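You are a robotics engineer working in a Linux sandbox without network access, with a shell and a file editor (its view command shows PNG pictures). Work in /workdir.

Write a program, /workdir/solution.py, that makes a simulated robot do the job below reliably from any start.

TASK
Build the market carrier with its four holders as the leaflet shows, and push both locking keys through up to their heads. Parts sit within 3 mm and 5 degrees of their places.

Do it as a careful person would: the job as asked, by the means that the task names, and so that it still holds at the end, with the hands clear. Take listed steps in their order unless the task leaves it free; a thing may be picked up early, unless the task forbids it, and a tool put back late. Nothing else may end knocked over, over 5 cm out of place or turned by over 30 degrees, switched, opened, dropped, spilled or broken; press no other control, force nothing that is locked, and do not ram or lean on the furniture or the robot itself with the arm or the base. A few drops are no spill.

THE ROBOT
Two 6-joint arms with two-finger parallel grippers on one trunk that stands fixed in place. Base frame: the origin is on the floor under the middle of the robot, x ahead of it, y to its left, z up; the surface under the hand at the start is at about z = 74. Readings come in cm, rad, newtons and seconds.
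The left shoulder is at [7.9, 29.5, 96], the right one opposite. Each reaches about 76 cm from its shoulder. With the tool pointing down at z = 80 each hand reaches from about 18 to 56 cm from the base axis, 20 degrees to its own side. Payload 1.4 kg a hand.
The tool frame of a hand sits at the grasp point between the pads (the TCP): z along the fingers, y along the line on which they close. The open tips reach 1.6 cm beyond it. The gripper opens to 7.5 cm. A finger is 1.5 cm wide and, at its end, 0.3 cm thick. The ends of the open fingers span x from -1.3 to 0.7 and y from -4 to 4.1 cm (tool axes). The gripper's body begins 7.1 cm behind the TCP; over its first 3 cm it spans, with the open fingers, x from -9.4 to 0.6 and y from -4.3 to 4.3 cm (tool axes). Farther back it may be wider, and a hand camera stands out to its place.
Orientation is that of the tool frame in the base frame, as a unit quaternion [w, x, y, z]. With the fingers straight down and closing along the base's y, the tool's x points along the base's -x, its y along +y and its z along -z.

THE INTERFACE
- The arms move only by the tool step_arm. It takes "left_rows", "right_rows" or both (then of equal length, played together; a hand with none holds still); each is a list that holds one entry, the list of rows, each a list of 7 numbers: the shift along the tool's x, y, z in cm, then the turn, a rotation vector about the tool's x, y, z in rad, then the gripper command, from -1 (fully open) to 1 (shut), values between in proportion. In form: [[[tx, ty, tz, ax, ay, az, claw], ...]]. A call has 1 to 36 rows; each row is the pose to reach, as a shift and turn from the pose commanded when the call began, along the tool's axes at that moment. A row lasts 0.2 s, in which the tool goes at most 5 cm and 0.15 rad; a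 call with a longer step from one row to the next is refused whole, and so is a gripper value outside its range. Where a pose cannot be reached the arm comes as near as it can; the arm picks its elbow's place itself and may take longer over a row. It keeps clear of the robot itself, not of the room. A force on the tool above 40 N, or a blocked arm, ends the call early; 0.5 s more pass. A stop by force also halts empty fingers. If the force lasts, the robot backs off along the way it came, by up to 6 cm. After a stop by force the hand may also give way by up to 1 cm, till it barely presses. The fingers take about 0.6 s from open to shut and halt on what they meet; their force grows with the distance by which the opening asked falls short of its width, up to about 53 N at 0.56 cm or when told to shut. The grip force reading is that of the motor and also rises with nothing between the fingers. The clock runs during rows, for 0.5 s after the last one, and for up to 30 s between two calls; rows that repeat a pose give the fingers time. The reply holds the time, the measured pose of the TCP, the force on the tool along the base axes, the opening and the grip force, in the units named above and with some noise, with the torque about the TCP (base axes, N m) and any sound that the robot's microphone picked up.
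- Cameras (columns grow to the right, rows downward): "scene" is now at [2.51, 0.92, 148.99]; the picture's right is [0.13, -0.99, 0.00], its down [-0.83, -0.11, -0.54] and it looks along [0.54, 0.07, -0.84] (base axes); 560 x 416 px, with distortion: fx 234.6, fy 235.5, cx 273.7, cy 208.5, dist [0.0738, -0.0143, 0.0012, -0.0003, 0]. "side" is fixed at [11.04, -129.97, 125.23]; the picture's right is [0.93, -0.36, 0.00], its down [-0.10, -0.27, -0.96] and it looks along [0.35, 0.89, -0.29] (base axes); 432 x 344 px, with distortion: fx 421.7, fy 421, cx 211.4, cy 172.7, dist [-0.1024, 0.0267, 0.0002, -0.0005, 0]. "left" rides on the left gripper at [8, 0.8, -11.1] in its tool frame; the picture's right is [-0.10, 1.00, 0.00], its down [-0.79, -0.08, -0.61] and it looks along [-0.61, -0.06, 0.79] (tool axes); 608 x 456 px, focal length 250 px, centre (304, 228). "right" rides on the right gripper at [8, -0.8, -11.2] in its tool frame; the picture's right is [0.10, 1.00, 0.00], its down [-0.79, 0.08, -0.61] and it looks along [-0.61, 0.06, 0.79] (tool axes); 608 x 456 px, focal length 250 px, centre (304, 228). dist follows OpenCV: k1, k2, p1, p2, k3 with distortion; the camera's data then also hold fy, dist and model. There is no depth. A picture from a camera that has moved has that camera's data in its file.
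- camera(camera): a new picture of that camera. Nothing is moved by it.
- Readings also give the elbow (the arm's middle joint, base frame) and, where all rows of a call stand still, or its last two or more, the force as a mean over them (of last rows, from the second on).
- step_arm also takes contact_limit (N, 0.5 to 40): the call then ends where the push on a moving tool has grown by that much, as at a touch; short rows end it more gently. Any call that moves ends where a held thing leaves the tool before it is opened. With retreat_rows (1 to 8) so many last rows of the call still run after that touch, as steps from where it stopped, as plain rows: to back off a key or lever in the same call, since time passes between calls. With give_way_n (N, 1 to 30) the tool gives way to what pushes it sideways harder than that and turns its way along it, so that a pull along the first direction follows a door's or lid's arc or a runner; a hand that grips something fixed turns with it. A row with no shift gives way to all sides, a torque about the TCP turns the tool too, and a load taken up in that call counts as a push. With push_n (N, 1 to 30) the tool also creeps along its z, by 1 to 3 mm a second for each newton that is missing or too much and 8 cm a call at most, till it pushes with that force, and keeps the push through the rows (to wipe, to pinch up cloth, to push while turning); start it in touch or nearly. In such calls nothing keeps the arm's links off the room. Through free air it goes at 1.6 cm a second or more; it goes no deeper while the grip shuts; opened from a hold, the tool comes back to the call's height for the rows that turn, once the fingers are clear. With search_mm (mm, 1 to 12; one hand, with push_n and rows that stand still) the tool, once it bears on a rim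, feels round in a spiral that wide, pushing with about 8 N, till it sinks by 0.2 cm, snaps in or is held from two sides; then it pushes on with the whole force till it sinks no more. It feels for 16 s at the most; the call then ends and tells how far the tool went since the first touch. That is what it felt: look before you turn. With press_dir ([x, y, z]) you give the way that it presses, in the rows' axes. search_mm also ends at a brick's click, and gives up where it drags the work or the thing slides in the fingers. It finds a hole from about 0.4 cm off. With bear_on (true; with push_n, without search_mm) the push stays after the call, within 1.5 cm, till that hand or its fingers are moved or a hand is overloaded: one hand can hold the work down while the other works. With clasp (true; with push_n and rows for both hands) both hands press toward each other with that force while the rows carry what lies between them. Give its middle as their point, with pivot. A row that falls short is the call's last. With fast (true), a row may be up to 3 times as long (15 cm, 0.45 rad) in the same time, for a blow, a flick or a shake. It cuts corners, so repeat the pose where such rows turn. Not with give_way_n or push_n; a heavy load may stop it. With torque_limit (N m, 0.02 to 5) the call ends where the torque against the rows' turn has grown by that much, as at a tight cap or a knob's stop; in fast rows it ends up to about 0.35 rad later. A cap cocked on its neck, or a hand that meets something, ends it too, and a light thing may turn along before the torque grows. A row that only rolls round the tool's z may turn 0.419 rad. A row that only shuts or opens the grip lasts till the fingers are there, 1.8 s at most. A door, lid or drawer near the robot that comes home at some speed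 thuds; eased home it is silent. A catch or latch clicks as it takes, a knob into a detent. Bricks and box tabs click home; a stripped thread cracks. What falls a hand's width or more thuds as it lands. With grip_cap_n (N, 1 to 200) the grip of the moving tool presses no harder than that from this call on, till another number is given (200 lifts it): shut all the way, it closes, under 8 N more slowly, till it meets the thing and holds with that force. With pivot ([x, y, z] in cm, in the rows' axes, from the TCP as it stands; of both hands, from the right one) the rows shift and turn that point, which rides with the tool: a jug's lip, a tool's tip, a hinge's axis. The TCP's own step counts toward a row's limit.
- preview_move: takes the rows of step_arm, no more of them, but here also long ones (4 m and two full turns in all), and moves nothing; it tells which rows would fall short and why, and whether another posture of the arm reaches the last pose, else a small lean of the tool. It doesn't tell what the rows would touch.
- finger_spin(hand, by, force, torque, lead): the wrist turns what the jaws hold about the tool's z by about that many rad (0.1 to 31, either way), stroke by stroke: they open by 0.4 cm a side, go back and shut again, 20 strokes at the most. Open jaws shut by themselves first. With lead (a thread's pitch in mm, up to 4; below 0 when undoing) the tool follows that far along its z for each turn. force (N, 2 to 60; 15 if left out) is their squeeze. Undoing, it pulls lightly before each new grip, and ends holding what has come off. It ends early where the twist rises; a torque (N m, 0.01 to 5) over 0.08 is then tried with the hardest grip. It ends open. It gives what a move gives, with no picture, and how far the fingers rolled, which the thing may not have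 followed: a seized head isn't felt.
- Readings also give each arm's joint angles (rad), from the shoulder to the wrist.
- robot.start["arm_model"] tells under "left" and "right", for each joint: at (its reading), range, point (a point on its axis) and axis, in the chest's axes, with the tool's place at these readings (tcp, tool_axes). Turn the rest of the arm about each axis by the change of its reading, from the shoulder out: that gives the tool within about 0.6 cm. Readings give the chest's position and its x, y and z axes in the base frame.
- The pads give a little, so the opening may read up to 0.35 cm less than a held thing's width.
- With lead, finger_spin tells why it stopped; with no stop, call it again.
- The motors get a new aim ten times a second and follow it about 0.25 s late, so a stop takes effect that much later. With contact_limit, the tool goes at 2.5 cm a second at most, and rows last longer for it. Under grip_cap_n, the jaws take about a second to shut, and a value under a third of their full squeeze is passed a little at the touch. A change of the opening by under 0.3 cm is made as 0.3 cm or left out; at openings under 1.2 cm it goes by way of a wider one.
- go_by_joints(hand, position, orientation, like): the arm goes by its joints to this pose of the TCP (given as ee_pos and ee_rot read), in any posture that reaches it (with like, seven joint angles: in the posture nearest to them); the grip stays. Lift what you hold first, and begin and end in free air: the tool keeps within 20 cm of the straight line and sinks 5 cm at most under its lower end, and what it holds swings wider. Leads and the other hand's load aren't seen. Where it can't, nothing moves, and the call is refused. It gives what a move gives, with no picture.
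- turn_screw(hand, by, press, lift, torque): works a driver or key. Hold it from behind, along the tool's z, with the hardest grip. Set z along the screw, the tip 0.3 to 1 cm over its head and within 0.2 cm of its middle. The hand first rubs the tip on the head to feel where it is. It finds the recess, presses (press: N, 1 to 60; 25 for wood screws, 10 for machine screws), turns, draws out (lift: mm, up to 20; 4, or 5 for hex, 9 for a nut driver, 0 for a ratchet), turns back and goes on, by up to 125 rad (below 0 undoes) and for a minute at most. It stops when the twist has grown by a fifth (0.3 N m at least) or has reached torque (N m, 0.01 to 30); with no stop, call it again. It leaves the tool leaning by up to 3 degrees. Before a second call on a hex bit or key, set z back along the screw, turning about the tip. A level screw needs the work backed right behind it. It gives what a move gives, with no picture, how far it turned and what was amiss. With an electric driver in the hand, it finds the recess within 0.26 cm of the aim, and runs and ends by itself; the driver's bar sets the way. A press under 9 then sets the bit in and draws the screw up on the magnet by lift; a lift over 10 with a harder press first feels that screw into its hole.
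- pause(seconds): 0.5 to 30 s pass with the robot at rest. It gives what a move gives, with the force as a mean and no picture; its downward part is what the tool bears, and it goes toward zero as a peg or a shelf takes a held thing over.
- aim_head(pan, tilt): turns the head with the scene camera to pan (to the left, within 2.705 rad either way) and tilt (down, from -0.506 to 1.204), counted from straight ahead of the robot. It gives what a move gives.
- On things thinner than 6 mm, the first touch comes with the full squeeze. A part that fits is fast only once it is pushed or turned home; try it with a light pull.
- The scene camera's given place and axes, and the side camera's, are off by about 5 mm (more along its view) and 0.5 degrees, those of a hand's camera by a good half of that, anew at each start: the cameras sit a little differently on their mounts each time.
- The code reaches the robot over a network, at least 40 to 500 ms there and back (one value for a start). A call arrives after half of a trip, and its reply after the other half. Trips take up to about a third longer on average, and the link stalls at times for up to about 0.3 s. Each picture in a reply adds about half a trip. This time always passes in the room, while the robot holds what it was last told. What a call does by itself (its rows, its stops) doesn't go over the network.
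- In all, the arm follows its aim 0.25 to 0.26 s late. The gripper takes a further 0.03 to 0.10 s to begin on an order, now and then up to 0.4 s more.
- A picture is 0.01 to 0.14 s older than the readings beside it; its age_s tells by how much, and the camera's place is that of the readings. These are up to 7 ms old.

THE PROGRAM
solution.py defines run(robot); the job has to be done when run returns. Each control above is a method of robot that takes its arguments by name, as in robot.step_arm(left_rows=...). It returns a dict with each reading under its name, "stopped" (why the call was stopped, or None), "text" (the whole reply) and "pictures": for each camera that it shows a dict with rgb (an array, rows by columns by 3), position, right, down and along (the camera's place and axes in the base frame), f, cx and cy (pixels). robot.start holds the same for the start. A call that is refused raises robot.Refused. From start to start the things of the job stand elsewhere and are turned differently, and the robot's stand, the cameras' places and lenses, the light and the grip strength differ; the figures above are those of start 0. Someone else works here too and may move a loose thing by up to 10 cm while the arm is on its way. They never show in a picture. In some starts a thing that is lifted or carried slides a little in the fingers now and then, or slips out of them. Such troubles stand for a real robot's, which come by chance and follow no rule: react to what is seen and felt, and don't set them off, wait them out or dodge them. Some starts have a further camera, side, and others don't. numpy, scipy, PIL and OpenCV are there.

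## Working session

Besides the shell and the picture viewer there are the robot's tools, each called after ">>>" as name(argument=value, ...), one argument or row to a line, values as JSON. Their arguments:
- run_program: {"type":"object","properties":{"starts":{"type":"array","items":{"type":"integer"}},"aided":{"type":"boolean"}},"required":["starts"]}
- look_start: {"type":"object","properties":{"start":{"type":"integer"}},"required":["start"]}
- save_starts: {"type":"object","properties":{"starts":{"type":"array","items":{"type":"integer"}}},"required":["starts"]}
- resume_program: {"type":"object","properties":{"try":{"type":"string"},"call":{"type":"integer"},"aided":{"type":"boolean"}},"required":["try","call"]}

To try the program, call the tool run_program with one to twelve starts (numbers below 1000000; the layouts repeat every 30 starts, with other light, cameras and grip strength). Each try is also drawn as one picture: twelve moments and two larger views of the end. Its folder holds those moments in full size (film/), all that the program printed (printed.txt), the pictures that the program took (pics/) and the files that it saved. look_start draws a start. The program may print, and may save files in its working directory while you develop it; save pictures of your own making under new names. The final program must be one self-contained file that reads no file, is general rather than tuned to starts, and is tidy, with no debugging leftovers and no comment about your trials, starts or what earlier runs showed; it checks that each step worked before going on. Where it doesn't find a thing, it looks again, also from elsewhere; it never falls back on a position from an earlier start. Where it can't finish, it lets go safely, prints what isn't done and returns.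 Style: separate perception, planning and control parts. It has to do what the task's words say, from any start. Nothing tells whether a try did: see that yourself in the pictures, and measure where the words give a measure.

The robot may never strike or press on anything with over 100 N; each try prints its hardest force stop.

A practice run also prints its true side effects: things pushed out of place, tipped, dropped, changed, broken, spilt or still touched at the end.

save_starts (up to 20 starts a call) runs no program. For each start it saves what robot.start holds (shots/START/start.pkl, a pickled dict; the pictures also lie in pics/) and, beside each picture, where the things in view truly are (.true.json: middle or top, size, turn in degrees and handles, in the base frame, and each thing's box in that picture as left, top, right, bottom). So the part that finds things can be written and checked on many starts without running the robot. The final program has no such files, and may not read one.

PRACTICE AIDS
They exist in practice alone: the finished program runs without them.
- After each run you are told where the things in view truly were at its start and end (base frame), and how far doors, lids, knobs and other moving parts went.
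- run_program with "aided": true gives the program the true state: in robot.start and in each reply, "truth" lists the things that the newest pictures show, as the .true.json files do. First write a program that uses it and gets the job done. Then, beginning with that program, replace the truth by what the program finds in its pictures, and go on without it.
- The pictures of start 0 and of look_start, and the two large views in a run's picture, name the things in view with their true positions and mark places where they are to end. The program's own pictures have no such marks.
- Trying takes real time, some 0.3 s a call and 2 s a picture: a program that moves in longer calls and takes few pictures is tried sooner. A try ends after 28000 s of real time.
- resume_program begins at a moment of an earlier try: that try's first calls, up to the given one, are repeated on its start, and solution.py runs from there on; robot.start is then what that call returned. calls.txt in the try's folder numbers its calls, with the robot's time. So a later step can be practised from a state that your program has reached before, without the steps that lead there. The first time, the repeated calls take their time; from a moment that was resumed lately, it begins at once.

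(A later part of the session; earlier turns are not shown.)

```bash
cd /workdir && cat src/g1_handling.py src/g2_job.py src/g0_survey.py
```

```text
# ======================================================================================
# The job: taking, setting down and fitting one part
# ======================================================================================

IN_HAND = np.array([0.15, 0.03, 0.15, 0.02, 0.03, 0.02])
SLIP = np.array([0.04, 0.003, 0.04, 0.002, 0.015, 0.002])
SEATED = np.array([0.04, 0.04, 0.03, 0.008, 0.008, 0.008])


class Handler(Explorer):
    def pads(self, hand):
        return self.scene.tool(hand) @ shift(*PAD_MIDDLE)

    def watch(self, hold, *others):
        """Look at a held thing, which may have slid in the fingers; with these other cameras too."""
        thing, arm = hold.thing, self.arms[hold.hand]
        if abs(arm.gap - hold.width + 0.1) > 0.45:
            raise Trouble(f"the {thing.name} has left the fingers")
        self.scene.loosen(thing, SLIP, self.pads(hold.hand))
        for camera in (hold.hand, *others):
            picture = self.look(camera)
            if thing not in picture.fits:
                self.scene.loosen(thing, 10 * SLIP, self.pads(hold.hand))
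                self.scene.observe(picture, [thing])

    def grip(self, hold, play=TAKING_PLAY):
        """Bring the hand to the thing by sight, and shut it."""
        thing, hand, arm = hold.thing, hold.hand, self.arms[hold.hand]

        def target():
            return self.scene.pose(thing) @ hold.twin @ hold.grasp

        self.park(OTHER[hand])
        arm.opening = opening(hold.width, play)
        self.go(hand, arm.model.solve(hold.coming @ target()))
        if thing.parent is None:
            self.scene.loosen(thing, lying(0.2, 0.2 / thing.shape.radius))
        if thing not in self.look(hand).fits:
            self.find_again(thing)
            raise Trouble(f"the {thing.name} had been moved")
        arm.glide(hold.coming @ target())
        arm.settle(hold.coming @ target(), apply(hold.coming @ target(), PAD_MIDDLE), 0.15, rounds=3)
        arm.glide(target())
        arm.settle(target(), apply(target(), PAD_MIDDLE), 0.15, rounds=2)
        arm.set_opening(0)
        if abs(arm.gap - hold.width + 0.15) > 0.4:
            raise Trouble(f"the fingers missed the {thing.name}")

    def pick(self, hold):
        self.grip(hold)
        thing, arm = hold.thing, self.arms[hold.hand]
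        self.scene.put(thing, hold.hand, arm.tool() @ inverse(hold.grasp), IN_HAND, self.pads(hold.hand))
        arm.glide(shift(z=LIFT) @ arm.tool())
        self.watch(hold)

    def tool_for(self, thing, T):
        return T @ inverse(thing.local)

    def let_go(self, hold, parent, T, spreads):
        """Open the fingers and draw them off the thing, which stays at about T."""
        thing, hand, arm = hold.thing, hold.hand, self.arms[hold.hand]
        gap = opening(hold.width, LEAVING_PLAY)
        going = self.planner.retreat(hand, thing, self.scene.pose(thing), inverse(thing.local), gap)
        arm.relax()
        self.scene.put(thing, parent, T, spreads, T)
        arm.set_opening(gap)
        arm.glide((hold.coming if going is None else going) @ arm.tool())
        return thing in self.look(hand).fits

    def set_down(self, hold, spot):
        thing, arm = hold.thing, self.arms[hold.hand]
        self.go(hold.hand, arm.model.solve(self.tool_for(thing, shift(z=LIFT) @ spot)))
        self.watch(hold)
        above = self.tool_for(thing, shift(z=0.5) @ spot)
        arm.glide(above)
        arm.settle(above, spot[:3, 3], 0.1, thing.shape.radius, 3)
        arm.glide(shift(z=-0.7) @ above, step=0.3)
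        self.let_go(hold, None, spot, np.full(6, 0.02) + lying(0.2, 0.03))

    def seat_pose(self, seat):
        return self.scene.pose(self.floor) @ seat.place

    def post_lookout(self, hold, T):
        """Bring the free hand's camera to where it sees the held thing at T. Returns the cameras that now do."""
        for q in self.planner.lookouts(hold, T)[:3]:
            with contextlib.suppress(Trouble):
                self.go(OTHER[hold.hand], q)
                return [OTHER[hold.hand]]
        return ["scene"]

    def line_up(self, hold, seat, stop, cameras):
        """Bring the held thing to the start of its way in, by sight."""
        thing, arm = hold.thing, self.arms[hold.hand]
        arm.glide(self.tool_for(thing, self.seat_pose(seat) @ stop.pose))
        for _ in range(3):
            self.watch(hold, *cameras)
            goal, before = self.seat_pose(seat) @ stop.pose, arm.q
            arm.settle(self.tool_for(thing, goal), apply(goal, stop.point), lever=seat.lever)
            if travel(before, arm.q) < 1.0:
                break

    def work_in(self, hold, seat, stops):
        poses, forces, points = sampled(stops)
        poses = self.seat_pose(seat) @ poses
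        self.arms[hold.hand].bear(self.tool_for(hold.thing, poses), [apply(T, p) for T, p in zip(poses, points)],
                                  forces @ self.seat_pose(seat)[:3, :3].T)
        self.scene.loosen(self.floor, lying(0.05, 0.004))
        self.scene.loosen(hold.thing, SLIP, self.pads(hold.hand))

    def offset(self, thing, seat):
        return inverse(self.seat_pose(seat)) @ self.scene.pose(thing)

    def standing_out(self, thing, seat):
        """How far the thing's outermost corner is from home."""
        corners = cuboid(*np.c_[thing.shape.low, thing.shape.high][:2], [0])
        return ((corners - apply(self.offset(thing, seat), corners)) @ seat.inward).max()

    def wiggle(self, hold, seat):
        """Press the thing in while a sideways push goes round and round, ever stronger."""
        here = self.offset(hold.thing, seat)
        across = unit(np.cross(seat.inward, Y_AXIS))
        stops = [Stop(here)]
        for angle in np.arange(16) * np.pi / 3:
            aside = (across * np.cos(angle) + Y_AXIS * np.sin(angle)) * min(1.0, 0.4 + angle / 12)
            stops.append(Stop(shift(*0.25 * aside + 0.1 * seat.inward) @ blend(here, pose(pos=here[:3, 3] * np.abs(seat.inward)), 0.7),
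                              2.5 * aside + 3 * seat.inward))
        self.work_in(hold, seat, stops + [Stop(EYE, 5 * seat.inward)])

    def insert(self, hold, seat):
        thing, hand, arm = hold.thing, hold.hand, self.arms[hold.hand]
        self.go(hand, arm.model.solve(self.tool_for(thing, self.seat_pose(seat) @ seat.approach)))
        cameras = self.post_lookout(hold, self.seat_pose(seat) @ seat.mouth)
        self.watch(hold, *cameras)
        for way in itertools.islice(itertools.cycle(self.planner.ranked_ways(hold, seat, self.seat_pose(seat))), 4):
            self.line_up(hold, seat, way[0], cameras)
            self.work_in(hold, seat, way)
            for wiggles in range(3):
                self.watch(hold, *cameras)
                if self.standing_out(thing, seat) < 0.22:
                    return self.let_go(hold, self.floor, self.seat_pose(seat), SEATED)
                if wiggles < 2:
                    self.wiggle(hold, seat)
            arm.relax()
            arm.glide(self.tool_for(thing, self.scene.pose(thing) @ shift(*-seat.inward * seat.depth)),
                      self.tool_for(thing, self.seat_pose(seat) @ seat.approach))
        raise Trouble(f"the {thing.name} won't go into its seat")
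# ======================================================================================
# The job: the leaflet's steps
# ======================================================================================

class Builder(Handler):
    WORKPLACE = 45.0

    def steps(self):
        return leaflet_steps(np.sign(self.scene.pose(self.floor)[0, 1]))

    def loose(self, shape):
        return [t for t in self.scene.known(shape) if t.parent is not self.floor]

    def fill(self, seat):
        T = self.seat_pose(seat)
        things = self.loose(seat.shape)
        give = {hand: self.planner.giving(hand, things[0], seat, T) for hand in SIDE}
        holds = [hold for thing in things for hold in [self.planner.direct(thing, seat, T, give)] if hold]
        if not holds:
            hold, spot = self.planner.by_way_of_table(things[0], give)
            self.pick(hold)
            self.set_down(hold, spot)
            return
        hold = min(holds, key=lambda h: h.cost)
        self.pick(hold)
        self.insert(hold, seat)
        seat.thing = hold.thing
# ======================================================================================
# The job: moving about and getting to know the table
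# ======================================================================================

class Explorer:
    """Moves the arms through free air and looks at things."""

    def __init__(self, robot):
        self.rig = Rig(robot)
        self.scene, self.arms = self.rig.scene, self.rig.arms
        self.planner = Planner(self.scene, self.rig.lenses)
        self.stock = Stock(self.scene)
        self.floor = self.stock.floor

    def go(self, hand, q, without=()):
        """Take the arm to these motor angles on a clear path."""
        arm = self.arms[hand]
        space = self.planner.space(hand, max(arm.gap, arm.opening), without)
        path = find_path(space, arm.q, q, self.planner.rng)
        if path is None:
            raise Trouble(f"no clear path for the {hand} arm")
        arm.follow(timed(space, path))

    def park(self, hand):
        if travel(self.arms[hand].q, PARKED) > 3:
            self.go(hand, PARKED)

    def look(self, camera):
        picture = self.rig.photo(camera)
        self.scene.observe(picture)
        return picture

    def look_from(self, hand, target, side, distance):
        """A picture of the target from about that side, or None where the camera can't get there."""
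        for scatter in (0.15, 0.4):
            for q in self.planner.viewpoints(hand, np.asarray(target, float), side, distance, scatter)[:2]:
                with contextlib.suppress(Trouble):
                    self.go(hand, q)
                    return self.look(hand)
        return None

    def find_floor(self):
        for hand, arm in self.arms.items():
            arm.follow(np.linspace(arm.q, arm.q - (0, 0.4, 0, 0, 0, 0), 9)[1:])
            arm.opening = 0
        for hand in SIDE:
            self.park(hand)
        for pan, tilt in ((0, 0.95), (0.15, 0.85), (-0.15, 1.05)):
            self.rig.note(self.rig.robot.aim_head(pan=pan, tilt=tilt))
            picture = self.rig.photo("scene")
            if self.stock.find_floor(picture):
                return picture
        raise Trouble("the carrier floor is nowhere to be seen")

    def tour(self):
        """Pictures from high above: of the floor from several sides, then of the table's ends."""
        middle, pictures = self.scene.pose(self.floor)[:3, 3], []
        for hand, side in SIDE.items():
            for offset, way, distance in [((0, 0), (-0.2, 0.3), 42), ((-5, 0), (-0.7, 0), 42), ((-10, 8), (0.2, 0.3), 40),
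                                          ((-12, 30), (0.3, -0.3), 42), ((5, 30), (-0.6, -0.4), 44),
                                          ((12, 38), (-0.3, -0.1), 40), ((-18, 35), (0, 0), 40)]:
                target = middle + (offset[0], side * offset[1], 0)
                pictures.append(self.look_from(hand, target, (way[0], side * way[1], 1), distance))
            self.park(hand)
        return [picture for picture in pictures if picture is not None]

    def survey(self):
        pictures = [self.find_floor(), *self.tour()]
        self.scene.review(pictures)
        self.stock.find_furniture(pictures)
        self.stock.take(pictures)
        self.planner.room = surroundings(self.stock.table) + [(self.stock.leaflet @ T, half) for T, half in LEAFLET.boxes]
        self.planner.unexplored = []

    def find_again(self, thing):
        """Look for a thing that is no longer where it was, there first and then all over the table."""
        last, middle = self.scene.pose(thing)[:3, 3], self.scene.pose(self.floor)[:3, 3]
        hand = "left" if last[1] > 0 else "right"
        thing.local, pictures = None, [self.look("scene")]
        for side in ((-0.3, 0, 1), (0.2, 0.5, 1), (0.2, -0.5, 1)):
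            pictures.append(self.look_from(hand, (*last[:2], TABLE_TOP), side, 36))
        pictures = [picture for picture in pictures if picture is not None]
        self.stock.find_loose(self.stock.finder(pictures), thing.shape, thing.shape.rests)
        if not thing.known:
            raise Trouble(f"the {thing.name} can't be found")
```

```bash
cd /workdir && cat src/f0_arm.py src/e1b_seats.py src/e1_grasps.py
```

```text
# ======================================================================================
# Control: driving the arms
# ======================================================================================

class Trouble(Exception):
    """A move or a step did not work out; the message says which."""


def read_pose(reply, hand):
    w, x, y, z = reply[hand + "_ee_rot"]
    return pose(Rotation.from_quat([x, y, z, w]).as_matrix(), reply[hand + "_ee_pos"])


class Friction:
    """How far each joint comes to rest short of its command, learned from the moves so far."""

    def __init__(self):
        self.weights = 1e-3 * np.array([(5.5, 0, 0), (4, 2, 0), (10, 1, -0.7), (14, 0, 0), (15, 0, 0), (13, 0, 0)])
        self.covariance = np.tile(np.diag(np.array([5e-3, 1e-3, 0.7e-3]) ** 2), (6, 1, 1))

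    @staticmethod
    def features(q, way):
        torques = gravity_torques(q)
        return np.stack([way, way * np.abs(torques), torques], -1)

    def lag(self, q, way):
        return (self.features(q, way) * self.weights).sum(-1)

    def learn(self, q, way, lag):
        features = self.features(q, way) * (np.abs(way) > 0.95)[:, None]
        reach = np.einsum("jab,jb->ja", self.covariance, features)
        gain = reach / ((reach * features).sum(1) + 4.5e-3 ** 2)[:, None]
        self.weights += gain * np.clip(lag - self.lag(q, way), -0.015, 0.015)[:, None]
        self.covariance -= gain[:, :, None] * reach[:, None]


class Arm:
    """One arm. It is commanded in motor angles, which go to the robot as rows of tool poses.

    The joints are springs with friction, so each command leads the posture that it is meant to give.
    """

    STIFFNESS = np.array([80.0, 80.0, 80.0, 20.0, 20.0, 20.0])
    SUBSETS = np.array(list(itertools.product((0.0, 1.0), repeat=6)))

    def __init__(self, rig, hand, reply):
        self.rig, self.hand, self.side = rig, hand, SIDE[hand]
        self.aim = read_pose(reply, hand)
        self.q, self.drive, self.way = joint_angles(self.side, self.aim), np.zeros(6), np.zeros(6)
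        self.friction = Friction()
        self.read(reply)
        self.opening = self.gap

    def read(self, reply):
        self.reading = read_pose(reply, self.hand)
        q = joint_angles(self.side, self.reading)
        self.drive = np.clip(self.drive + np.where(np.abs(q - self.q) > 0.0015, (q - self.q) / 0.0025, 0), -1, 1)
        self.q, self.gap = q, reply[self.hand + "_finger_gap"]
        self.force = np.array(reply[self.hand + "_contact_force"])

    @property
    def model(self):
        return self.rig.scene.arms[self.hand]

    @property
    def command(self):
        return joint_angles(self.side, self.aim)

    def tool(self):
        return self.model.tool(self.q, self.drive)

    def jacobian(self, q, point):
        """Shift of a point that rides on the tool, and the tool's turn (rows), for each joint (columns)."""
        return adjoint(shift(*-point)) @ self.model.twists(q)

    def flexure(self, q, point, force):
        """How far the commands have to lead for the tool to exert this force at the point."""
        return self.jacobian(q, point)[:3].T @ force / 100 / self.STIFFNESS

    def load_flexure(self, q):
        load = self.rig.scene.held(self.hand)
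        if load is None:
            return np.zeros(6)
        return self.flexure(q, apply(self.model.tool(q) @ load.local, load.shape.middle), UP * load.shape.weight)

    def lag(self, q, way):
        return self.friction.lag(q, way) + self.load_flexure(q)

    def play(self, postures, **options):
        """Command these motor angles, one to a row."""
        poses = [self.aim]
        for T in link_poses(self.side, np.clip(postures, Q_LOW + 0.01, Q_HIGH - 0.01))[3]:
            distance, angle = separation(poses[-1], T)
            count = int(max(distance / 4.8, angle / 0.145)) + 1
            poses += list(blend(poses[-1], T, np.arange(1, count + 1) / count))
        claw = np.clip(1 - 2 * self.opening / FULL_GAP, -1, 1)
        for first in range(1, len(poses), 36):
            batch = np.array(poses[first:first + 36])
            rows = np.c_[to_vector(inverse(self.aim) @ batch), np.full(len(batch), claw)]
            reply = self.rig.robot.step_arm(**{self.hand + "_rows": [rows.tolist()]}, **options)
            self.aim = batch[-1]
            self.rig.note(reply)
            if reply["stopped"] or any("out of reach" in key for key in reply):
                self.aim, self.way = self.reading, np.zeros(6)
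                raise Trouble(f"the {self.hand} arm was stopped: {reply['stopped'] or 'out of reach'}")

    def commands(self, postures):
        """Commands that take the joints through these motor angles, and the way that each goes last."""
        rest, way, out = self.q, self.way, []
        surplus = np.clip(self.command - rest - self.lag(rest, way), -0.008, 0.008) * np.abs(way)
        for q in postures:
            step = np.where(np.abs(q - rest) > 0.0012, q - rest, 0)
            surplus = surplus * (step * way >= 0) * np.exp(-np.abs(step) / 0.1)
            rest, way = rest + step, np.where(step, np.sign(step), way)
            out.append(rest + self.lag(rest, way) + surplus)
        return np.array(out), way

    def follow(self, postures, **options):
        """Pass through these motor angles and come to rest."""
        start = self.q
        commands, self.way = self.commands(postures)
        self.play(np.vstack([commands, commands[-1:]]), **options)
        if len(postures) > 3 and self.rig.scene.held(self.hand) is None:
            moving = np.abs(postures[-1] - postures[-3]) > 0.005
            self.friction.learn(self.q, self.way * moving * (travel(start, self.q) > 10), self.command - self.q)

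    def postures(self, tools):
        """Motor angles for a run of tool poses, with the joints' play taken up as they go."""
        q = self.model.solve(tools, self.drive)
        if limit_margin(q).min() < 0:
            raise Trouble(f"a pose is out of the {self.hand} arm's reach")
        steps = np.diff(np.vstack([self.q, q]), axis=0) / 0.0025
        drives = list(itertools.accumulate(steps, lambda drive, step: np.clip(drive + step, -1, 1), initial=self.drive))
        return self.model.solve(tools, np.array(drives[1:]))

    def glide(self, *stops, step=0.6, **options):
        """Take the tool on straight lines through these poses."""
        self.follow(self.postures(lines([self.tool(), *stops], step)), **options)

    def bear(self, tools, points, forces):
        """Take the tool through these poses while it exerts the forces at the points."""
        postures = self.postures(tools)
        commands, self.way = self.commands(postures)
        commands += [self.flexure(*row) for row in zip(postures, points, forces)]
        self.play(np.vstack([commands, commands[-1:]]))

    def settle(self, target, point, tolerance=0.1, lever=3.0, rounds=5):
        """Nudge the joints till the tool is at the target, above all at the point. Returns the miss.

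        A joint that breaks loose jumps a little, so each round moves only those that promise a gain.
        """
        weights = np.array([1, 1, 0.4, lever, lever, lever])
        for done in range(rounds + 1):
            miss = weights * to_vector(shift(*-point) @ target @ inverse(self.tool()) @ shift(*point))
            if np.linalg.norm(miss) < tolerance or done == rounds:
                break
            rows = weights[:, None] * self.jacobian(self.q, point)
            parts = rows * self.SUBSETS[:, None]
            steps = np.linalg.solve(parts.transpose(0, 2, 1) @ parts + 2 * np.eye(6), (miss @ parts)[..., None])[..., 0]
            scatter = self.SUBSETS * 0.002 * np.linalg.norm(rows, axis=0)
            best = np.argmin(((miss - steps @ rows.T) ** 2).sum(1) + (scatter ** 2).sum(1))
            if best == 0:
                break
            step = steps[best]
            back = (step * self.way <= 0) & (self.SUBSETS[best] > 0)
            self.way = np.where(back, np.sign(step), self.way)
            goal = np.where(back, self.q + self.lag(self.q, self.way), self.command)
            self.play([goal + step - self.model.errors[ArmModel.PLAY] * back * (self.way - self.drive)] * 2)
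        return np.linalg.norm(miss)

    def relax(self):
        """Stay as it is, without bearing on anything."""
        self.way = np.zeros(6)
        self.play([self.q + self.lag(self.q, self.way)] * 2)

    def set_opening(self, opening, **options):
        self.opening = opening
        self.play([self.command] * 4, **options)


class Rig:
    """The robot, and what its cameras have told about the scene."""

    def __init__(self, robot):
        self.robot = robot
        start = robot.start
        self.arms = {hand: Arm(self, hand, start) for hand in SIDE}
        self.lenses = {hand: Picture(hand, start["pictures"][hand], None) for hand in SIDE}
        seats = {hand: inverse(arm.reading) @ self.lenses[hand].given for hand, arm in self.arms.items()}
        self.scene = Scene(seats, self.postures())

    def postures(self):
        return {hand: (arm.q, arm.drive, arm.gap) for hand, arm in self.arms.items()}

    def note(self, reply=None):
        for arm in self.arms.values():
            if reply is not None:
                arm.read(reply)
        self.scene.moved(self.postures())

    def photo(self, camera):
        return Picture(camera, self.robot.camera(camera=camera)["pictures"][camera], self.postures())
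# ======================================================================================
# Planning: the leaflet's steps, and each part's way into its seat
# ======================================================================================

@dataclasses.dataclass
class Stop:
    """A pose on a part's way into its seat, the force with which it bears there, and its point that does."""

    pose: np.ndarray
    force: tuple = (0, 0, 0)
    point: tuple = (0, 0, 0)


def sampled(stops, step=0.2):
    """Poses, forces and points a row apart along the stops."""
    poses, forces, points = [], [], []
    for a, b in zip(stops, stops[1:]):
        distance, angle = separation(a.pose, b.pose)
        count = int(max(distance / step, 15 * angle / step, np.linalg.norm(np.subtract(b.force, a.force)) / 1.2)) + 1
        poses += list(blend(a.pose, b.pose, np.arange(1, count + 1) / count))
        forces += list(np.linspace(a.force, b.force, count + 1)[1:])
        points += list(np.linspace(a.point, b.point, count + 1)[1:])
    return np.array(poses), np.array(forces), np.array(points)


class Seat:
    """A part's place in the floor's frame. Its ways in are given in the frame of that place.

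    The part engages over the depth. From the approach it goes to the first stop of a way, where it is
    lined up by sight, and then along the way. A turn counts there like a shift at the lever's end.
    """

    HOVER = 0.4

    def __init__(self, shape, place, depth, approach, inward=-UP, tip=(0, 0, 0), lever=3.0):
        self.shape, self.place, self.depth, self.inward = shape, place, depth, inward
        self.approach, self.tip, self.lever = shift(*approach), tip, lever
        self.mouth = shift(*-inward * (depth + self.HOVER))
        self.thing = None

    def ways(self):
        return [[Stop(self.mouth, point=self.tip), Stop(EYE), Stop(EYE, 4 * self.inward)]]


class Socket(Seat):
    """A close fit with sharp edges, for a peg of these half sizes.

    The peg dips one corner into the hole, slides till that corner meets the walls, and is set upright.
    """

    def __init__(self, shape, place, depth, approach, half, tilts, insets, pushes, corners=CORNERS, lever=3.0):
        super().__init__(shape, place, depth, approach, lever=lever)
        self.half, self.tilts, self.insets = np.array(half), np.radians(tilts), np.array(insets)
        self.pushes, self.corners = np.array(pushes), np.array(corners)

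    def way(self, signs):
        corner = np.r_[self.half * signs, 0]
        low = self.depth - ((2 * self.half - self.insets) * np.sin(self.tilts)).min() - 0.15

        def stop(share, aside, height, push, down):
            about_y, about_x = share * self.tilts * signs
            lean = shift(*corner + (*aside * signs, height)) @ turn(1, about_y) @ turn(0, -about_x) @ shift(*-corner)
            return Stop(lean, (*push * self.pushes * signs, -down), share * corner)

        return [stop(1, -self.insets, self.depth + self.HOVER, 0, 0), stop(1, -self.insets, low, 0, 0),
                stop(1, -self.insets, low, 0, 2), stop(1, 0.1, low - 0.1, 1, 2), stop(0.5, 0.1, low / 2 - 0.1, 1, 2),
                stop(0, 0.1, 0, 0.7, 3), stop(0, 0, 0, 0, 5)]

    def ways(self):
        return [self.way(signs) for signs in self.corners]


BAR_LEVEL = 19.58
BAR_TOP = BAR_LEVEL + 1.6


def leaflet_steps(far):
    """The seats, step by step; far is the side of the floor's y that lies away from the robot."""
    quarters = [(i, j * far) for j in (1, -1) for i in (-1, 1)]
    ends = [turn(2, 0), HALF_TURN]
    return [
        [Socket(BLOCK, shift(i * SEAT_U, j * SEAT_V, 0.8), 1.0, (0, 0, 3), (1.5, 1.5), (6, 6), (0.4, 0.4), (2, 2))
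         for i, j in quarters],
        [Socket(LONG, shift(0, k * far * GROOVE_V, 1.0), 0.8, (0, 0, 4.5), (10.6, 0.375), (3.5, 12), (0.4, 0.33), (3, 1.5), lever=8)
         for k in (1, 0, -1)],
        [Seat(CROSS, turn(2, np.pi / 2, (0, 0, FLOOR_TOP)), 4.0, (0, 0, 6), lever=8)],
        [Seat(HOLDER, shift(i * SEAT_U, j * SEAT_V, FLOOR_TOP), 2.2, (i * 0.7, j * 0.7, 6)) for i, j in quarters],
        [Socket(UPRIGHT, end @ shift(MORTISE_U, 0, 0.58), 1.22, (1.8, 0, 3), (0.7, 1.5), (8, 5), (0.4, 0.4), (2, 2),
                [(1, -1), (1, 1)]) for end in ends],
        [Seat(BAR, shift(z=BAR_LEVEL), 3.7, (0, 0, 6), lever=10)],
        [Seat(KEY, end @ shift(MORTISE_U - 0.7, 0, BAR_TOP + 0.03), 2.85, (-4, 0, 2), X_AXIS, (2.85, 0, 0.4))
         for end in ends],
        [Socket(CARD, shift(z=BAR_TOP - 1), 1.0, (0, 0, 3), (3.0, 0.1), (6, 12), (0.35, 0.13), (1.5, 1))]]
# ======================================================================================
# Planning: ways to hold the parts
# ======================================================================================

PAD_MIDDLE = np.array([-0.25, 0.0, 0.8])
X_AXIS, Y_AXIS = np.eye(3)[:2]


class Grasps:
    """Tool poses in a part's frame, with the width that the fingers meet and a cost for each."""

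    def __init__(self, shape, pinches):
        """Each pinch is (point between the pads, closing direction, width, cost)."""
        poses, widths, costs = [], [], []
        rolls = turn(1, np.arange(24) * np.pi / 12) @ shift(*-PAD_MIDDLE)
        for (point, direction, width, cost), way in itertools.product(pinches, (-1, 1)):
            y = way * unit(direction)
            x = unit(np.cross(y, X_AXIS if abs(y[2]) > 0.9 else UP))
            tools = pose(np.c_[x, y, np.cross(x, y)], point) @ rolls
            spheres = hand_spheres(width + 0.3)[::2]
            gaps = shape.distance(apply(tools, spheres[:, :3]).reshape(-1, 3)).reshape(len(tools), -1) - spheres[:, 3]
            clear = (gaps.min(1) > 0.05) & (gaps[:, -len(PALM) // 2:].min(1) > 0.8)
            poses += list(tools[clear])
            widths += [width] * clear.sum()
            costs += [cost] * clear.sum()
        self.poses, self.widths, self.costs = np.array(poses), np.array(widths), np.array(costs)


def holder_pinches():
    out = []
    for axis, side, along in itertools.product((0, 1), (-1, 1), (-0.7, 0, 0.7)):
        point, normal = np.array([along, along, 13.2]), np.array([0, 0, -(0.081, 0.061)[axis]])
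        point[axis], normal[axis] = side * (holder_half(13.2)[axis] - 0.355), side
        out.append((point, normal, 0.71, 0.15 * abs(along)))
    return out


@functools.cache
def grasps(shape):
    return Grasps(shape, {
        FLOOR: [((u, side * 10.31, 2.05), Y_AXIS, 0.97, 0.3 * abs(u)) for u in (-4, -2, 0, 2, 4) for side in (-1, 1)],
        BLOCK: [((0, 0, z), axis, width, cost + 2 * (z - 2.1)) for z in (2.1, 2.45)
                for axis, width, cost in ((Y_AXIS, 4.4, 0), (X_AXIS, 5.3, 0.1))] + [((0, 0, 1.6), UP, 3.2, 1)],
        LONG: [((k * x, 0, z), Y_AXIS, 0.75, 0.1 * x + cost) for k in (-1, 1) for x in (1.6, 3, 5, 7, 9)
               for z, cost in ((3.7, 0), (1.2, 0.5))] + [((x, 0, 2.4), UP, 4.8, 1) for x in (-6, -2, 2, 6)],
        CROSS: [((x, 0, z), Y_AXIS, 0.74, 0.1 * abs(x) + cost) for x in (-6.5, -4.5, -2.6, 2.6, 4.5, 6.5)
                for z, cost in ((3.0, 0), (1.0, 0.5))] + [((x, 0, 2.0), UP, 4.0, 1) for x in (-6, -2, 2, 6)],
        HOLDER: holder_pinches(),
        UPRIGHT: [((0, y, z), axis, width, 0.05 * abs(z - 13) + cost) for z in (6, 9, 12, 15, 17.8)
                  for y, axis, width, cost in ((0, Y_AXIS, 4.6, 0), (0, X_AXIS, 1.4, 0), (-1.2, X_AXIS, 1.4, 0.1),
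                                               (1.2, X_AXIS, 1.4, 0.1))]
                 + [((0, 0, 20.6), Y_AXIS, 2.0, 0.6), ((0, 0, 20.0), X_AXIS, 1.4, 0.6)],
        BAR: [((x, 0, z), Y_AXIS, 3.4, 0.12 * abs(x) + z - 1.1) for x in np.arange(-8, 9, 2) for z in (1.1, 1.35)]
             + [((x, 0, 0.8), UP, 1.6, 1) for x in (-8, -5, 5, 8)],
        KEY: [((x, 0, z), Y_AXIS, 1.6, z - 1.1) for x in (-1.0, -1.4) for z in (1.1, 1.4)]
             + [((-1.0, 0, 0.9), UP, 1.8, 1), ((1.6, 0, 0.4), Y_AXIS, 0.8, 1.5), ((1.6, 0, 0.4), UP, 0.8, 1.5)],
        CARD: [((x, 0, z), Y_AXIS, 0.2, 0.2 * abs(x) + 0.2 * (z - 2.8)) for x in (-1.8, 0, 1.8) for z in (2.8, 3.9)]
              + [((0, 0, 2.5), UP, 5.0, 2), ((0, 0, 2.5), X_AXIS, 6.0, 2)],
    }[shape])
```

```bash
cd /workdir && cat src/e2_planner.py src/e0_collision.py
```

```text
# ======================================================================================
# Planning: where to look from, how to hold a part, and where to put it by
# ======================================================================================

PARKED = np.array([0, -0.6, 1.9, 0.7, np.pi / 2, 0])
TAKING_PLAY, LEAVING_PLAY, LIFT = 1.5, 0.9, 3.5


@dataclasses.dataclass
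class Hold:
    """How a hand takes a thing: the grasp on the thing's twin, and the shift from which the hand comes to it."""

    thing: Thing
    hand: str
    twin: np.ndarray
    grasp: np.ndarray
    width: float
    cost: float
    coming: np.ndarray = None


def opening(width, play):
    return float(np.clip(width + play, 1.3, FULL_GAP))


def surroundings(middle):
    """The table with this middle, and the walls and the shelf that stand just beyond its edges."""
    (near, right), (far, left) = middle - TABLE_HALF, middle + TABLE_HALF
    return [span(near, far, right, left, 60, TABLE_TOP), span(-40, far + 20, left + 1, left + 20, 0, 200),
            span(far + 1, far + 20, right, left, 0, 200), span(middle[0] - 9, far, right - 30, right - 3, 0, 200)]


def timed(space, path):
    """Postures along the path, one to a row: slow at its ends, at its corners and where it is tight."""
    q = np.vstack([path[0]] + [between(a, b, 0.5)[1:] for a, b in zip(path, path[1:])])
    along = np.r_[0, np.cumsum(travel(q[:-1], q[1:]))]
    speed = np.interp(along, along[::4], np.clip(0.7 + 1.2 * space.gaps(q[::4]), 1.0, 5.0))
    for corner in path:
        speed[travel(q, corner).argmin()] = 1.5
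    speed[[0, -1]] = 1.0
    speed = np.sqrt((speed ** 2 + 2.0 * np.abs(along[:, None] - along)).min(1))
    time = np.r_[0, np.cumsum(np.diff(along) / speed[1:])]
    rows = np.linspace(0, time[-1], int(time[-1]) + 2)[1:]
    return np.transpose([np.interp(rows, time, column) for column in q.T])


class Planner:
    def __init__(self, scene, lenses):
        self.scene, self.lenses, self.rng = scene, lenses, np.random.default_rng(2)
        self.room = [span(14, 110, -70, 70, 60, TABLE_TOP), span(0, 110, 48, 70, 0, 200), span(35, 110, -70, -49, 0, 200)]
        self.unexplored = [span(14, 110, -70, 70, 60, 100.5)]

    def boxes(self, without=()):
        """The room, and the things that aren't in a hand or left out."""
        return self.room + self.unexplored + [
            (self.scene.pose(thing) @ T, half) for thing in self.scene.known()
            if thing not in without and thing.parent not in SIDE for T, half in thing.shape.boxes]

    def space(self, hand, gap, without=(), other_q=None):
        """The room for one arm and its load, with the other arm as it stands or at other_q."""
        other = OTHER[hand]
        links = self.scene.arms[other].links(self.scene.postures[other][0] if other_q is None else other_q)
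        robot = TRUNK + [(link @ T, half) for link, boxes in zip(links, LIMB_BOXES) for T, half in boxes]
        load, beside = self.scene.held(hand), self.scene.held(other)
        if beside is not None and beside not in without:
            robot += [(links[3] @ beside.local @ T, half) for T, half in beside.shape.boxes]
        spheres = load and np.c_[apply(load.local, load.shape.spheres[:, :3]), load.shape.spheres[:, 3]]
        return Space(self.scene.arms[hand], self.boxes(without), robot, gap, spheres)

    def viewpoints(self, hand, target, side, distance, scatter, strictness=4.0):
        """Clear postures whose camera sees the target from about that side and distance, the best first."""
        count, model = 1500, self.scene.arms[hand]
        sides = unit(unit(side) + scatter * self.rng.normal(size=(count, 3)))
        distances = distance * self.rng.uniform(0.85, 1.3, count)
        rays = unit(self.rng.uniform((-0.45, -0.55, 1), (0.45, -0.25, 1), (count, 3)))
        aiming = unit(rays - sides) * np.pi
        cameras = (from_vector(np.c_[target + sides * distances[:, None], aiming])
                   @ from_vector(np.c_[0 * rays, rays * self.rng.uniform(-np.pi, np.pi, (count, 1))]))
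        q = model.solve(cameras @ inverse(model.seat()))
        margins = limit_margin(q)
        costs = strictness * (1 - sides @ unit(side)) + distances / distance - np.minimum(margins, 0.4)
        chosen = np.flatnonzero(margins > 0.12)
        chosen = chosen[np.argsort(costs[chosen])[:300]]
        if not len(chosen):
            return q[:0]
        gaps = self.space(hand, self.scene.postures[hand][2]).gaps(q[chosen], 2.5)
        costs = costs[chosen] - 0.3 * gaps + travel(q[chosen], self.scene.postures[hand][0]) / 300
        return q[chosen[np.argsort(costs)[gaps[np.argsort(costs)] > 1.2]]]

    def rate(self, hand, thing, poses, play, wanted=None):
        """The cost of each grasp for taking the thing through these poses, with the fingers opened by play at the first."""
        options = grasps(thing.shape)
        costs = np.full(len(options.costs), np.inf)
        tools = np.array(poses)[:, None] @ options.poses
        q = self.scene.arms[hand].solve(tools)
        margins = limit_margin(q).min(0)
        usable = (margins > 0.08) & (True if wanted is None else wanted)
        for width in np.unique(options.widths[usable]):
            chosen = np.flatnonzero(usable & (options.widths == width))
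            gaps = self.space(hand, opening(width, play), [thing], PARKED).gaps(q[0, chosen], 1.5, False)
            shut = self.space(hand, width, [thing], PARKED)
            for row in q[1:]:
                gaps[gaps > 0.12] = np.minimum(gaps[gaps > 0.12], shut.gaps(row[chosen[gaps > 0.12]], 1.5, False))
            chosen, gaps = chosen[gaps > 0.12], gaps[gaps > 0.12]
            costs[chosen] = 0.15 / gaps + 0.12 / margins[chosen]
        return costs

    def retreat(self, hand, thing, T, grasp, gap):
        """A straight shift that takes the open hand clear of the thing at T, or None."""
        tool, model = T @ grasp, self.scene.arms[hand]
        space, spheres = self.space(hand, gap, [thing], PARKED), hand_spheres(gap)
        own = Obstacles([(T @ box, half) for box, half in thing.shape.boxes])
        back, up = -tool[:3, 2], unit(UP - tool[:3, 1] * tool[2, 1])
        for direction in (back, unit(back + up), up):
            shifts = turn(2, np.zeros(20), np.outer(np.arange(1, 21) * 0.5, direction))
            around = space.gaps(model.solve(shifts @ tool), 1.5, False)
            free = np.flatnonzero(np.minimum(own.gaps(shifts @ tool, spheres), around + 0.3) > 1.0)
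            if len(free) and around[:free[0]].min(initial=1) > 0.1:
                passing = apply(inverse(T) @ shifts[:free[0] + 1] @ tool, spheres[:, :3])
                if all((thing.shape.distance(points) - spheres[:, 3]).min() > 0.05 for points in passing):
                    return shifts[free[0]]
        return None

    def taking(self, hand, thing, T, wanted=None):
        """Costs of the grasps (columns) for lifting the thing from T, for each of its twins (rows)."""
        return np.array([self.rate(hand, thing, [T @ twin, shift(z=LIFT) @ T @ twin], TAKING_PLAY, wanted)
                         for twin in thing.shape.twins])

    def giving(self, hand, thing, seat, T):
        """Costs of the grasps for fitting the thing into the seat at T."""
        return (self.rate(hand, thing, [T, T @ seat.mouth, T @ seat.approach], LEAVING_PLAY)
                + grasps(thing.shape).costs)

    def hold(self, thing, costs, goals):
        """The cheapest of the grasps {hand: costs} that the hand can come to and go from, or None."""
        options, T = grasps(thing.shape), self.scene.pose(thing)
        ranked = sorted((cost, hand, *index) for hand, table in costs.items()
                        for index, cost in np.ndenumerate(table) if cost < np.inf)
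        for cost, hand, twin, i in ranked[:25]:
            hold = Hold(thing, hand, thing.shape.twins[twin], options.poses[i], options.widths[i], cost)
            hold.coming = self.retreat(hand, thing, T @ hold.twin, hold.grasp, opening(hold.width, TAKING_PLAY))
            if hold.coming is not None and all(
                    self.retreat(hand, thing, goal, hold.grasp, opening(hold.width, LEAVING_PLAY)) is not None for goal in goals):
                return hold
        return None

    def direct(self, thing, seat, T, give):
        """A hold that takes the thing from where it is into the seat at T, or None."""
        here = self.scene.pose(thing)
        return self.hold(thing, {hand: costs + self.taking(hand, thing, here, costs < np.inf)
                                 for hand, costs in give.items()}, [T])

    def spots(self, thing, reserved):
        """Poses at which the thing could rest on the table, well clear of all else."""
        count, shape = 2500, thing.shape
        places = np.c_[self.rng.uniform((22, -50), (60, 50), (count, 2)), np.full(count, TABLE_TOP)]
        rests = np.array(shape.stable)[self.rng.integers(len(shape.stable), size=count)]
        poses = turn(2, self.rng.uniform(-np.pi, np.pi, count), places) @ rests
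        table, half = self.room[0]
        inside = (np.abs(apply(poses, cuboid(*np.c_[shape.low, shape.high])) - table[:3, 3])[..., :2] < half[:2] - 1).all((1, 2))
        gaps = Obstacles(self.boxes([thing])[1:] + reserved).gaps(poses[inside], shape.spheres, 5.0)
        return poses[inside][np.argsort(-gaps, kind="stable")[:(gaps > 1.3).sum()]]

    def by_way_of_table(self, thing, give, reserved=()):
        """A hold and a spot to put the thing down at, from which one of the given grasps can take it on."""
        here, options, found = self.scene.pose(thing), grasps(thing.shape), []
        take = {hand: self.taking(hand, thing, here) + options.costs for hand in SIDE}
        for spot in self.spots(thing, list(reserved))[:150]:
            onward = min((costs + self.taking(hand, thing, spot, costs < np.inf)).min() for hand, costs in give.items())
            if onward < np.inf:
                costs = {hand: table + 1.5 * onward + self.rate(hand, thing, [spot, shift(z=LIFT) @ spot], LEAVING_PLAY,
                                                                table.min(0) < np.inf) for hand, table in take.items()}
                hold = self.hold(thing, costs, [spot])
                found += [(hold, spot)] if hold else []
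            if len(found) >= 12:
                break
        if not found:
            raise Trouble(f"no way to move the {thing.name}")
        return min(found, key=lambda item: item[0].cost)

    def ranked_ways(self, hold, seat, T):
        """The ways into the seat at T that are in reach, the roomiest first."""
        space, rated = self.space(hold.hand, hold.width, [hold.thing]), []
        for way in seat.ways():
            q = space.model.solve(T @ np.array([stop.pose for stop in way]) @ inverse(hold.thing.local))
            if limit_margin(q).min() > 0.04:
                rated.append((min(space.gaps(q, 1.0, False).min(), 5 * limit_margin(q).min()), way))
        if not rated:
            raise Trouble(f"the {hold.thing.name}'s seat is out of reach")
        return [way for _, way in sorted(rated, key=lambda item: -item[0])]

    def lookouts(self, hold, T):
        """Postures from which the free hand sees the held thing at T well and from another side, the best first."""
        scene, thing, hand = self.scene, hold.thing, OTHER[hold.hand]
        working = scene.arms[hold.hand].solve(T @ inverse(thing.local))
        target = apply(T, thing.shape.middle * (1, 1, 0.6))
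        other_side = unit(apply(T @ inverse(thing.local), scene.arms[hold.hand].seat()[:3, 3]) - target)
        views = self.viewpoints(hand, target, (-0.5, 0.6 * SIDE[hand], 0.7), 19 + 0.5 * thing.shape.radius, 0.55, 0.0)
        if len(views):
            views = views[self.space(hand, 0, [], working).gaps(views) > 2.5][:25]
        merits = []
        for q in views:
            picture = self.lenses[hand]
            picture.postures = {hand: (q, 0.0, 0.0), hold.hand: (working, 0.0, hold.width)}
            screens = scene.screens(picture)
            seen = [len(scene.sight(picture, t, screens)) for t in (thing, scene.things[0])]
            side = unit(scene.camera(picture)[:3, 3] - target)
            merits.append(seen[0] * min(seen[1] + 20, 120) * np.linalg.norm(np.cross(side, other_side)))
        return views[np.argsort(merits)[::-1]]
# ======================================================================================
# Planning: clearances and paths
# ======================================================================================

class Obstacles:
    """Oriented boxes, and the gaps that moving spheres keep from them."""

    def __init__(self, boxes):
        self.to_box = inverse(np.array([T for T, _ in boxes])).astype(np.float32)
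        self.half = np.array([half for _, half in boxes], np.float32)

    def gaps(self, T, spheres, reach=4.0):
        """Least gap, at most reach, of spheres that ride on each of the poses T (n, 4, 4)."""
        T, spheres = T.astype(np.float32), spheres.astype(np.float32)
        middle = (spheres[:, :3].min(0) + spheres[:, :3].max(0)) / 2
        extent = (np.linalg.norm(spheres[:, :3] - middle, axis=1) + spheres[:, 3]).max()
        local = np.abs(apply(self.to_box, apply(T, middle)))
        box, at = np.nonzero(np.linalg.norm(np.maximum(local - self.half[:, None], 0), axis=2) < extent + reach)
        out = np.full(len(T), reach)
        for i in range(0, len(box), 2000):
            b, a = box[i:i + 2000], at[i:i + 2000]
            rel = self.to_box[b] @ T[a]
            over = np.abs(rel[:, :3, :3] @ spheres[:, :3].T + rel[:, :3, 3:]) - self.half[b][:, :, None]
            gap = np.sqrt((np.maximum(over, 0) ** 2).sum(1)) + np.minimum(over.max(1), 0) - spheres[:, 3]
            np.minimum.at(out, a, gap.min(1))
        return out


def grown(spheres, by):
    return spheres + (0, 0, 0, by)


class Space:
    """The room that one arm has to move in, with its fingers' gap and what it carries."""

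    PALM_MARGIN, LIMB_MARGIN, ROBOT_MARGIN = 0.4, 0.8, 1.2

    def __init__(self, model, boxes, robot_boxes, gap, load=None):
        self.model = model
        self.things = Obstacles(boxes)
        self.robot = Obstacles(robot_boxes)
        hand = hand_spheres(gap)
        self.fingers = hand[:2 * len(FINGER)]
        self.fingers[self.fingers[:, 2] < -4, 3] += self.PALM_MARGIN / 2
        self.load = load

    def hand_gaps(self, tools, reach=4.0):
        """Gaps of the hand alone at tool poses (n, 4, 4)."""
        return np.minimum(self.things.gaps(tools, self.fingers, reach),
                          self.things.gaps(tools, grown(PALM, self.PALM_MARGIN), reach))

    def body_gaps(self, links, reach=4.0):
        """Gaps of the arm's limbs to the things, and of the whole arm to the robot."""
        gaps = [self.things.gaps(T, grown(s, self.LIMB_MARGIN), reach) for T, s in zip(links, LIMB_SPHERES)]
        outer = LIMB_SPHERES[1:] + [np.vstack([PALM, self.fingers[::4]])]
        gaps += [self.robot.gaps(T, grown(s, self.ROBOT_MARGIN), reach) for T, s in zip(links[1:], outer)]
        own_arm = Obstacles(LIMB_BOXES[0])
        gaps.append(own_arm.gaps(inverse(links[0]) @ links[3], grown(outer[-1], 0.5), reach))
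        return np.min(gaps, 0)

    def gaps(self, q, reach=4.0, with_load=True):
        """Least gap of arm, hand and load at motor angles (n, 6); negative where out of reach."""
        q = np.atleast_2d(q)
        out = np.full(len(q), -1.0)
        valid = limit_margin(q) > 0
        if valid.any():
            links = self.model.links(q[valid])
            gaps = [self.hand_gaps(links[3], reach), self.body_gaps(links, reach)]
            if with_load and self.load is not None:
                gaps += [self.things.gaps(links[3], self.load, reach), self.robot.gaps(links[3], self.load, reach)]
                gaps += [Obstacles(b).gaps(inverse(T) @ links[3], self.load, reach)
                         for T, b in zip(links[:2], LIMB_BOXES)]
            out[valid] = np.min(gaps, 0)
        return out


def between(a, b, step):
    return np.linspace(a, b, int(travel(a, b) / step) + 2)


def find_path(space, start, goal, rng, margin=2.2, tries=500):
    """Postures from start to goal joined by clear straight joint moves, or None.

    The gap asked for grows from what either end has up to the margin.
    """
    end_gaps = np.minimum(space.gaps(np.array([start, goal])), margin) - 0.15

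    def clear_part(a, b):
        q = between(a, b, 1.6)
        wanted = np.minimum(margin, np.minimum(end_gaps[0] + 0.12 * travel(start, q),
                                               end_gaps[1] + 0.12 * travel(goal, q)))
        bad = np.flatnonzero((space.gaps(q, margin + 0.1) < wanted) | (limit_margin(q) <= 0))
        bad = bad[bad > 0]
        return (q[bad[0] - 1], False) if len(bad) else (b, True)

    def grow(tree, target, limit):
        near = int(np.argmin(travel(np.array([q for q, _ in tree]), target)))
        origin = tree[near][0]
        aim = origin + (target - origin) * min(1.0, limit / max(travel(origin, target), 1e-6))
        reached, whole = clear_part(origin, aim)
        if whole or travel(origin, reached) > 1.0:
            tree.append((reached, near))
            return reached, whole
        return None, False

    def branch(tree):
        out, i = [], len(tree) - 1
        while i is not None:
            out.append(tree[i][0])
            i = tree[i][1]
        return out

    if clear_part(start, goal)[1]:
        return [start, goal]
    trees = [(start, None)], [(goal, None)]
    raised = np.array([0, -0.3, -0.1, -0.1, 0, 0])
    for n in range(tries):
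        a, b = trees[n % 2], trees[1 - n % 2]
        middle = start + (goal - start) * rng.uniform(-0.1, 1.1) + raised
        target = np.clip(middle + rng.normal(size=6) * (0.25 + n / 300), Q_LOW + 0.05, Q_HIGH - 0.05)
        new, _ = grow(a, target, 22.0)
        if new is not None and grow(b, new, np.inf)[1]:
            path = branch(trees[0])[::-1] + branch(trees[1])[1:]
            break
    else:
        return None
    for _ in range(30):
        i, j = np.sort(rng.integers(0, len(path) - 1, 2))
        a = path[i] + (path[i + 1] - path[i]) * rng.uniform()
        b = path[j] + (path[j + 1] - path[j]) * rng.uniform()
        if j > i and clear_part(a, b)[1]:
            path = path[:i + 1] + [a, b] + path[j + 1:]
    short = [path[0]]
    while len(path) > 1:
        k = next((k for k in range(len(path) - 1, 1, -1) if clear_part(path[0], path[k])[1]), 1)
        path = path[k:]
        short.append(path[0])
    return short
```

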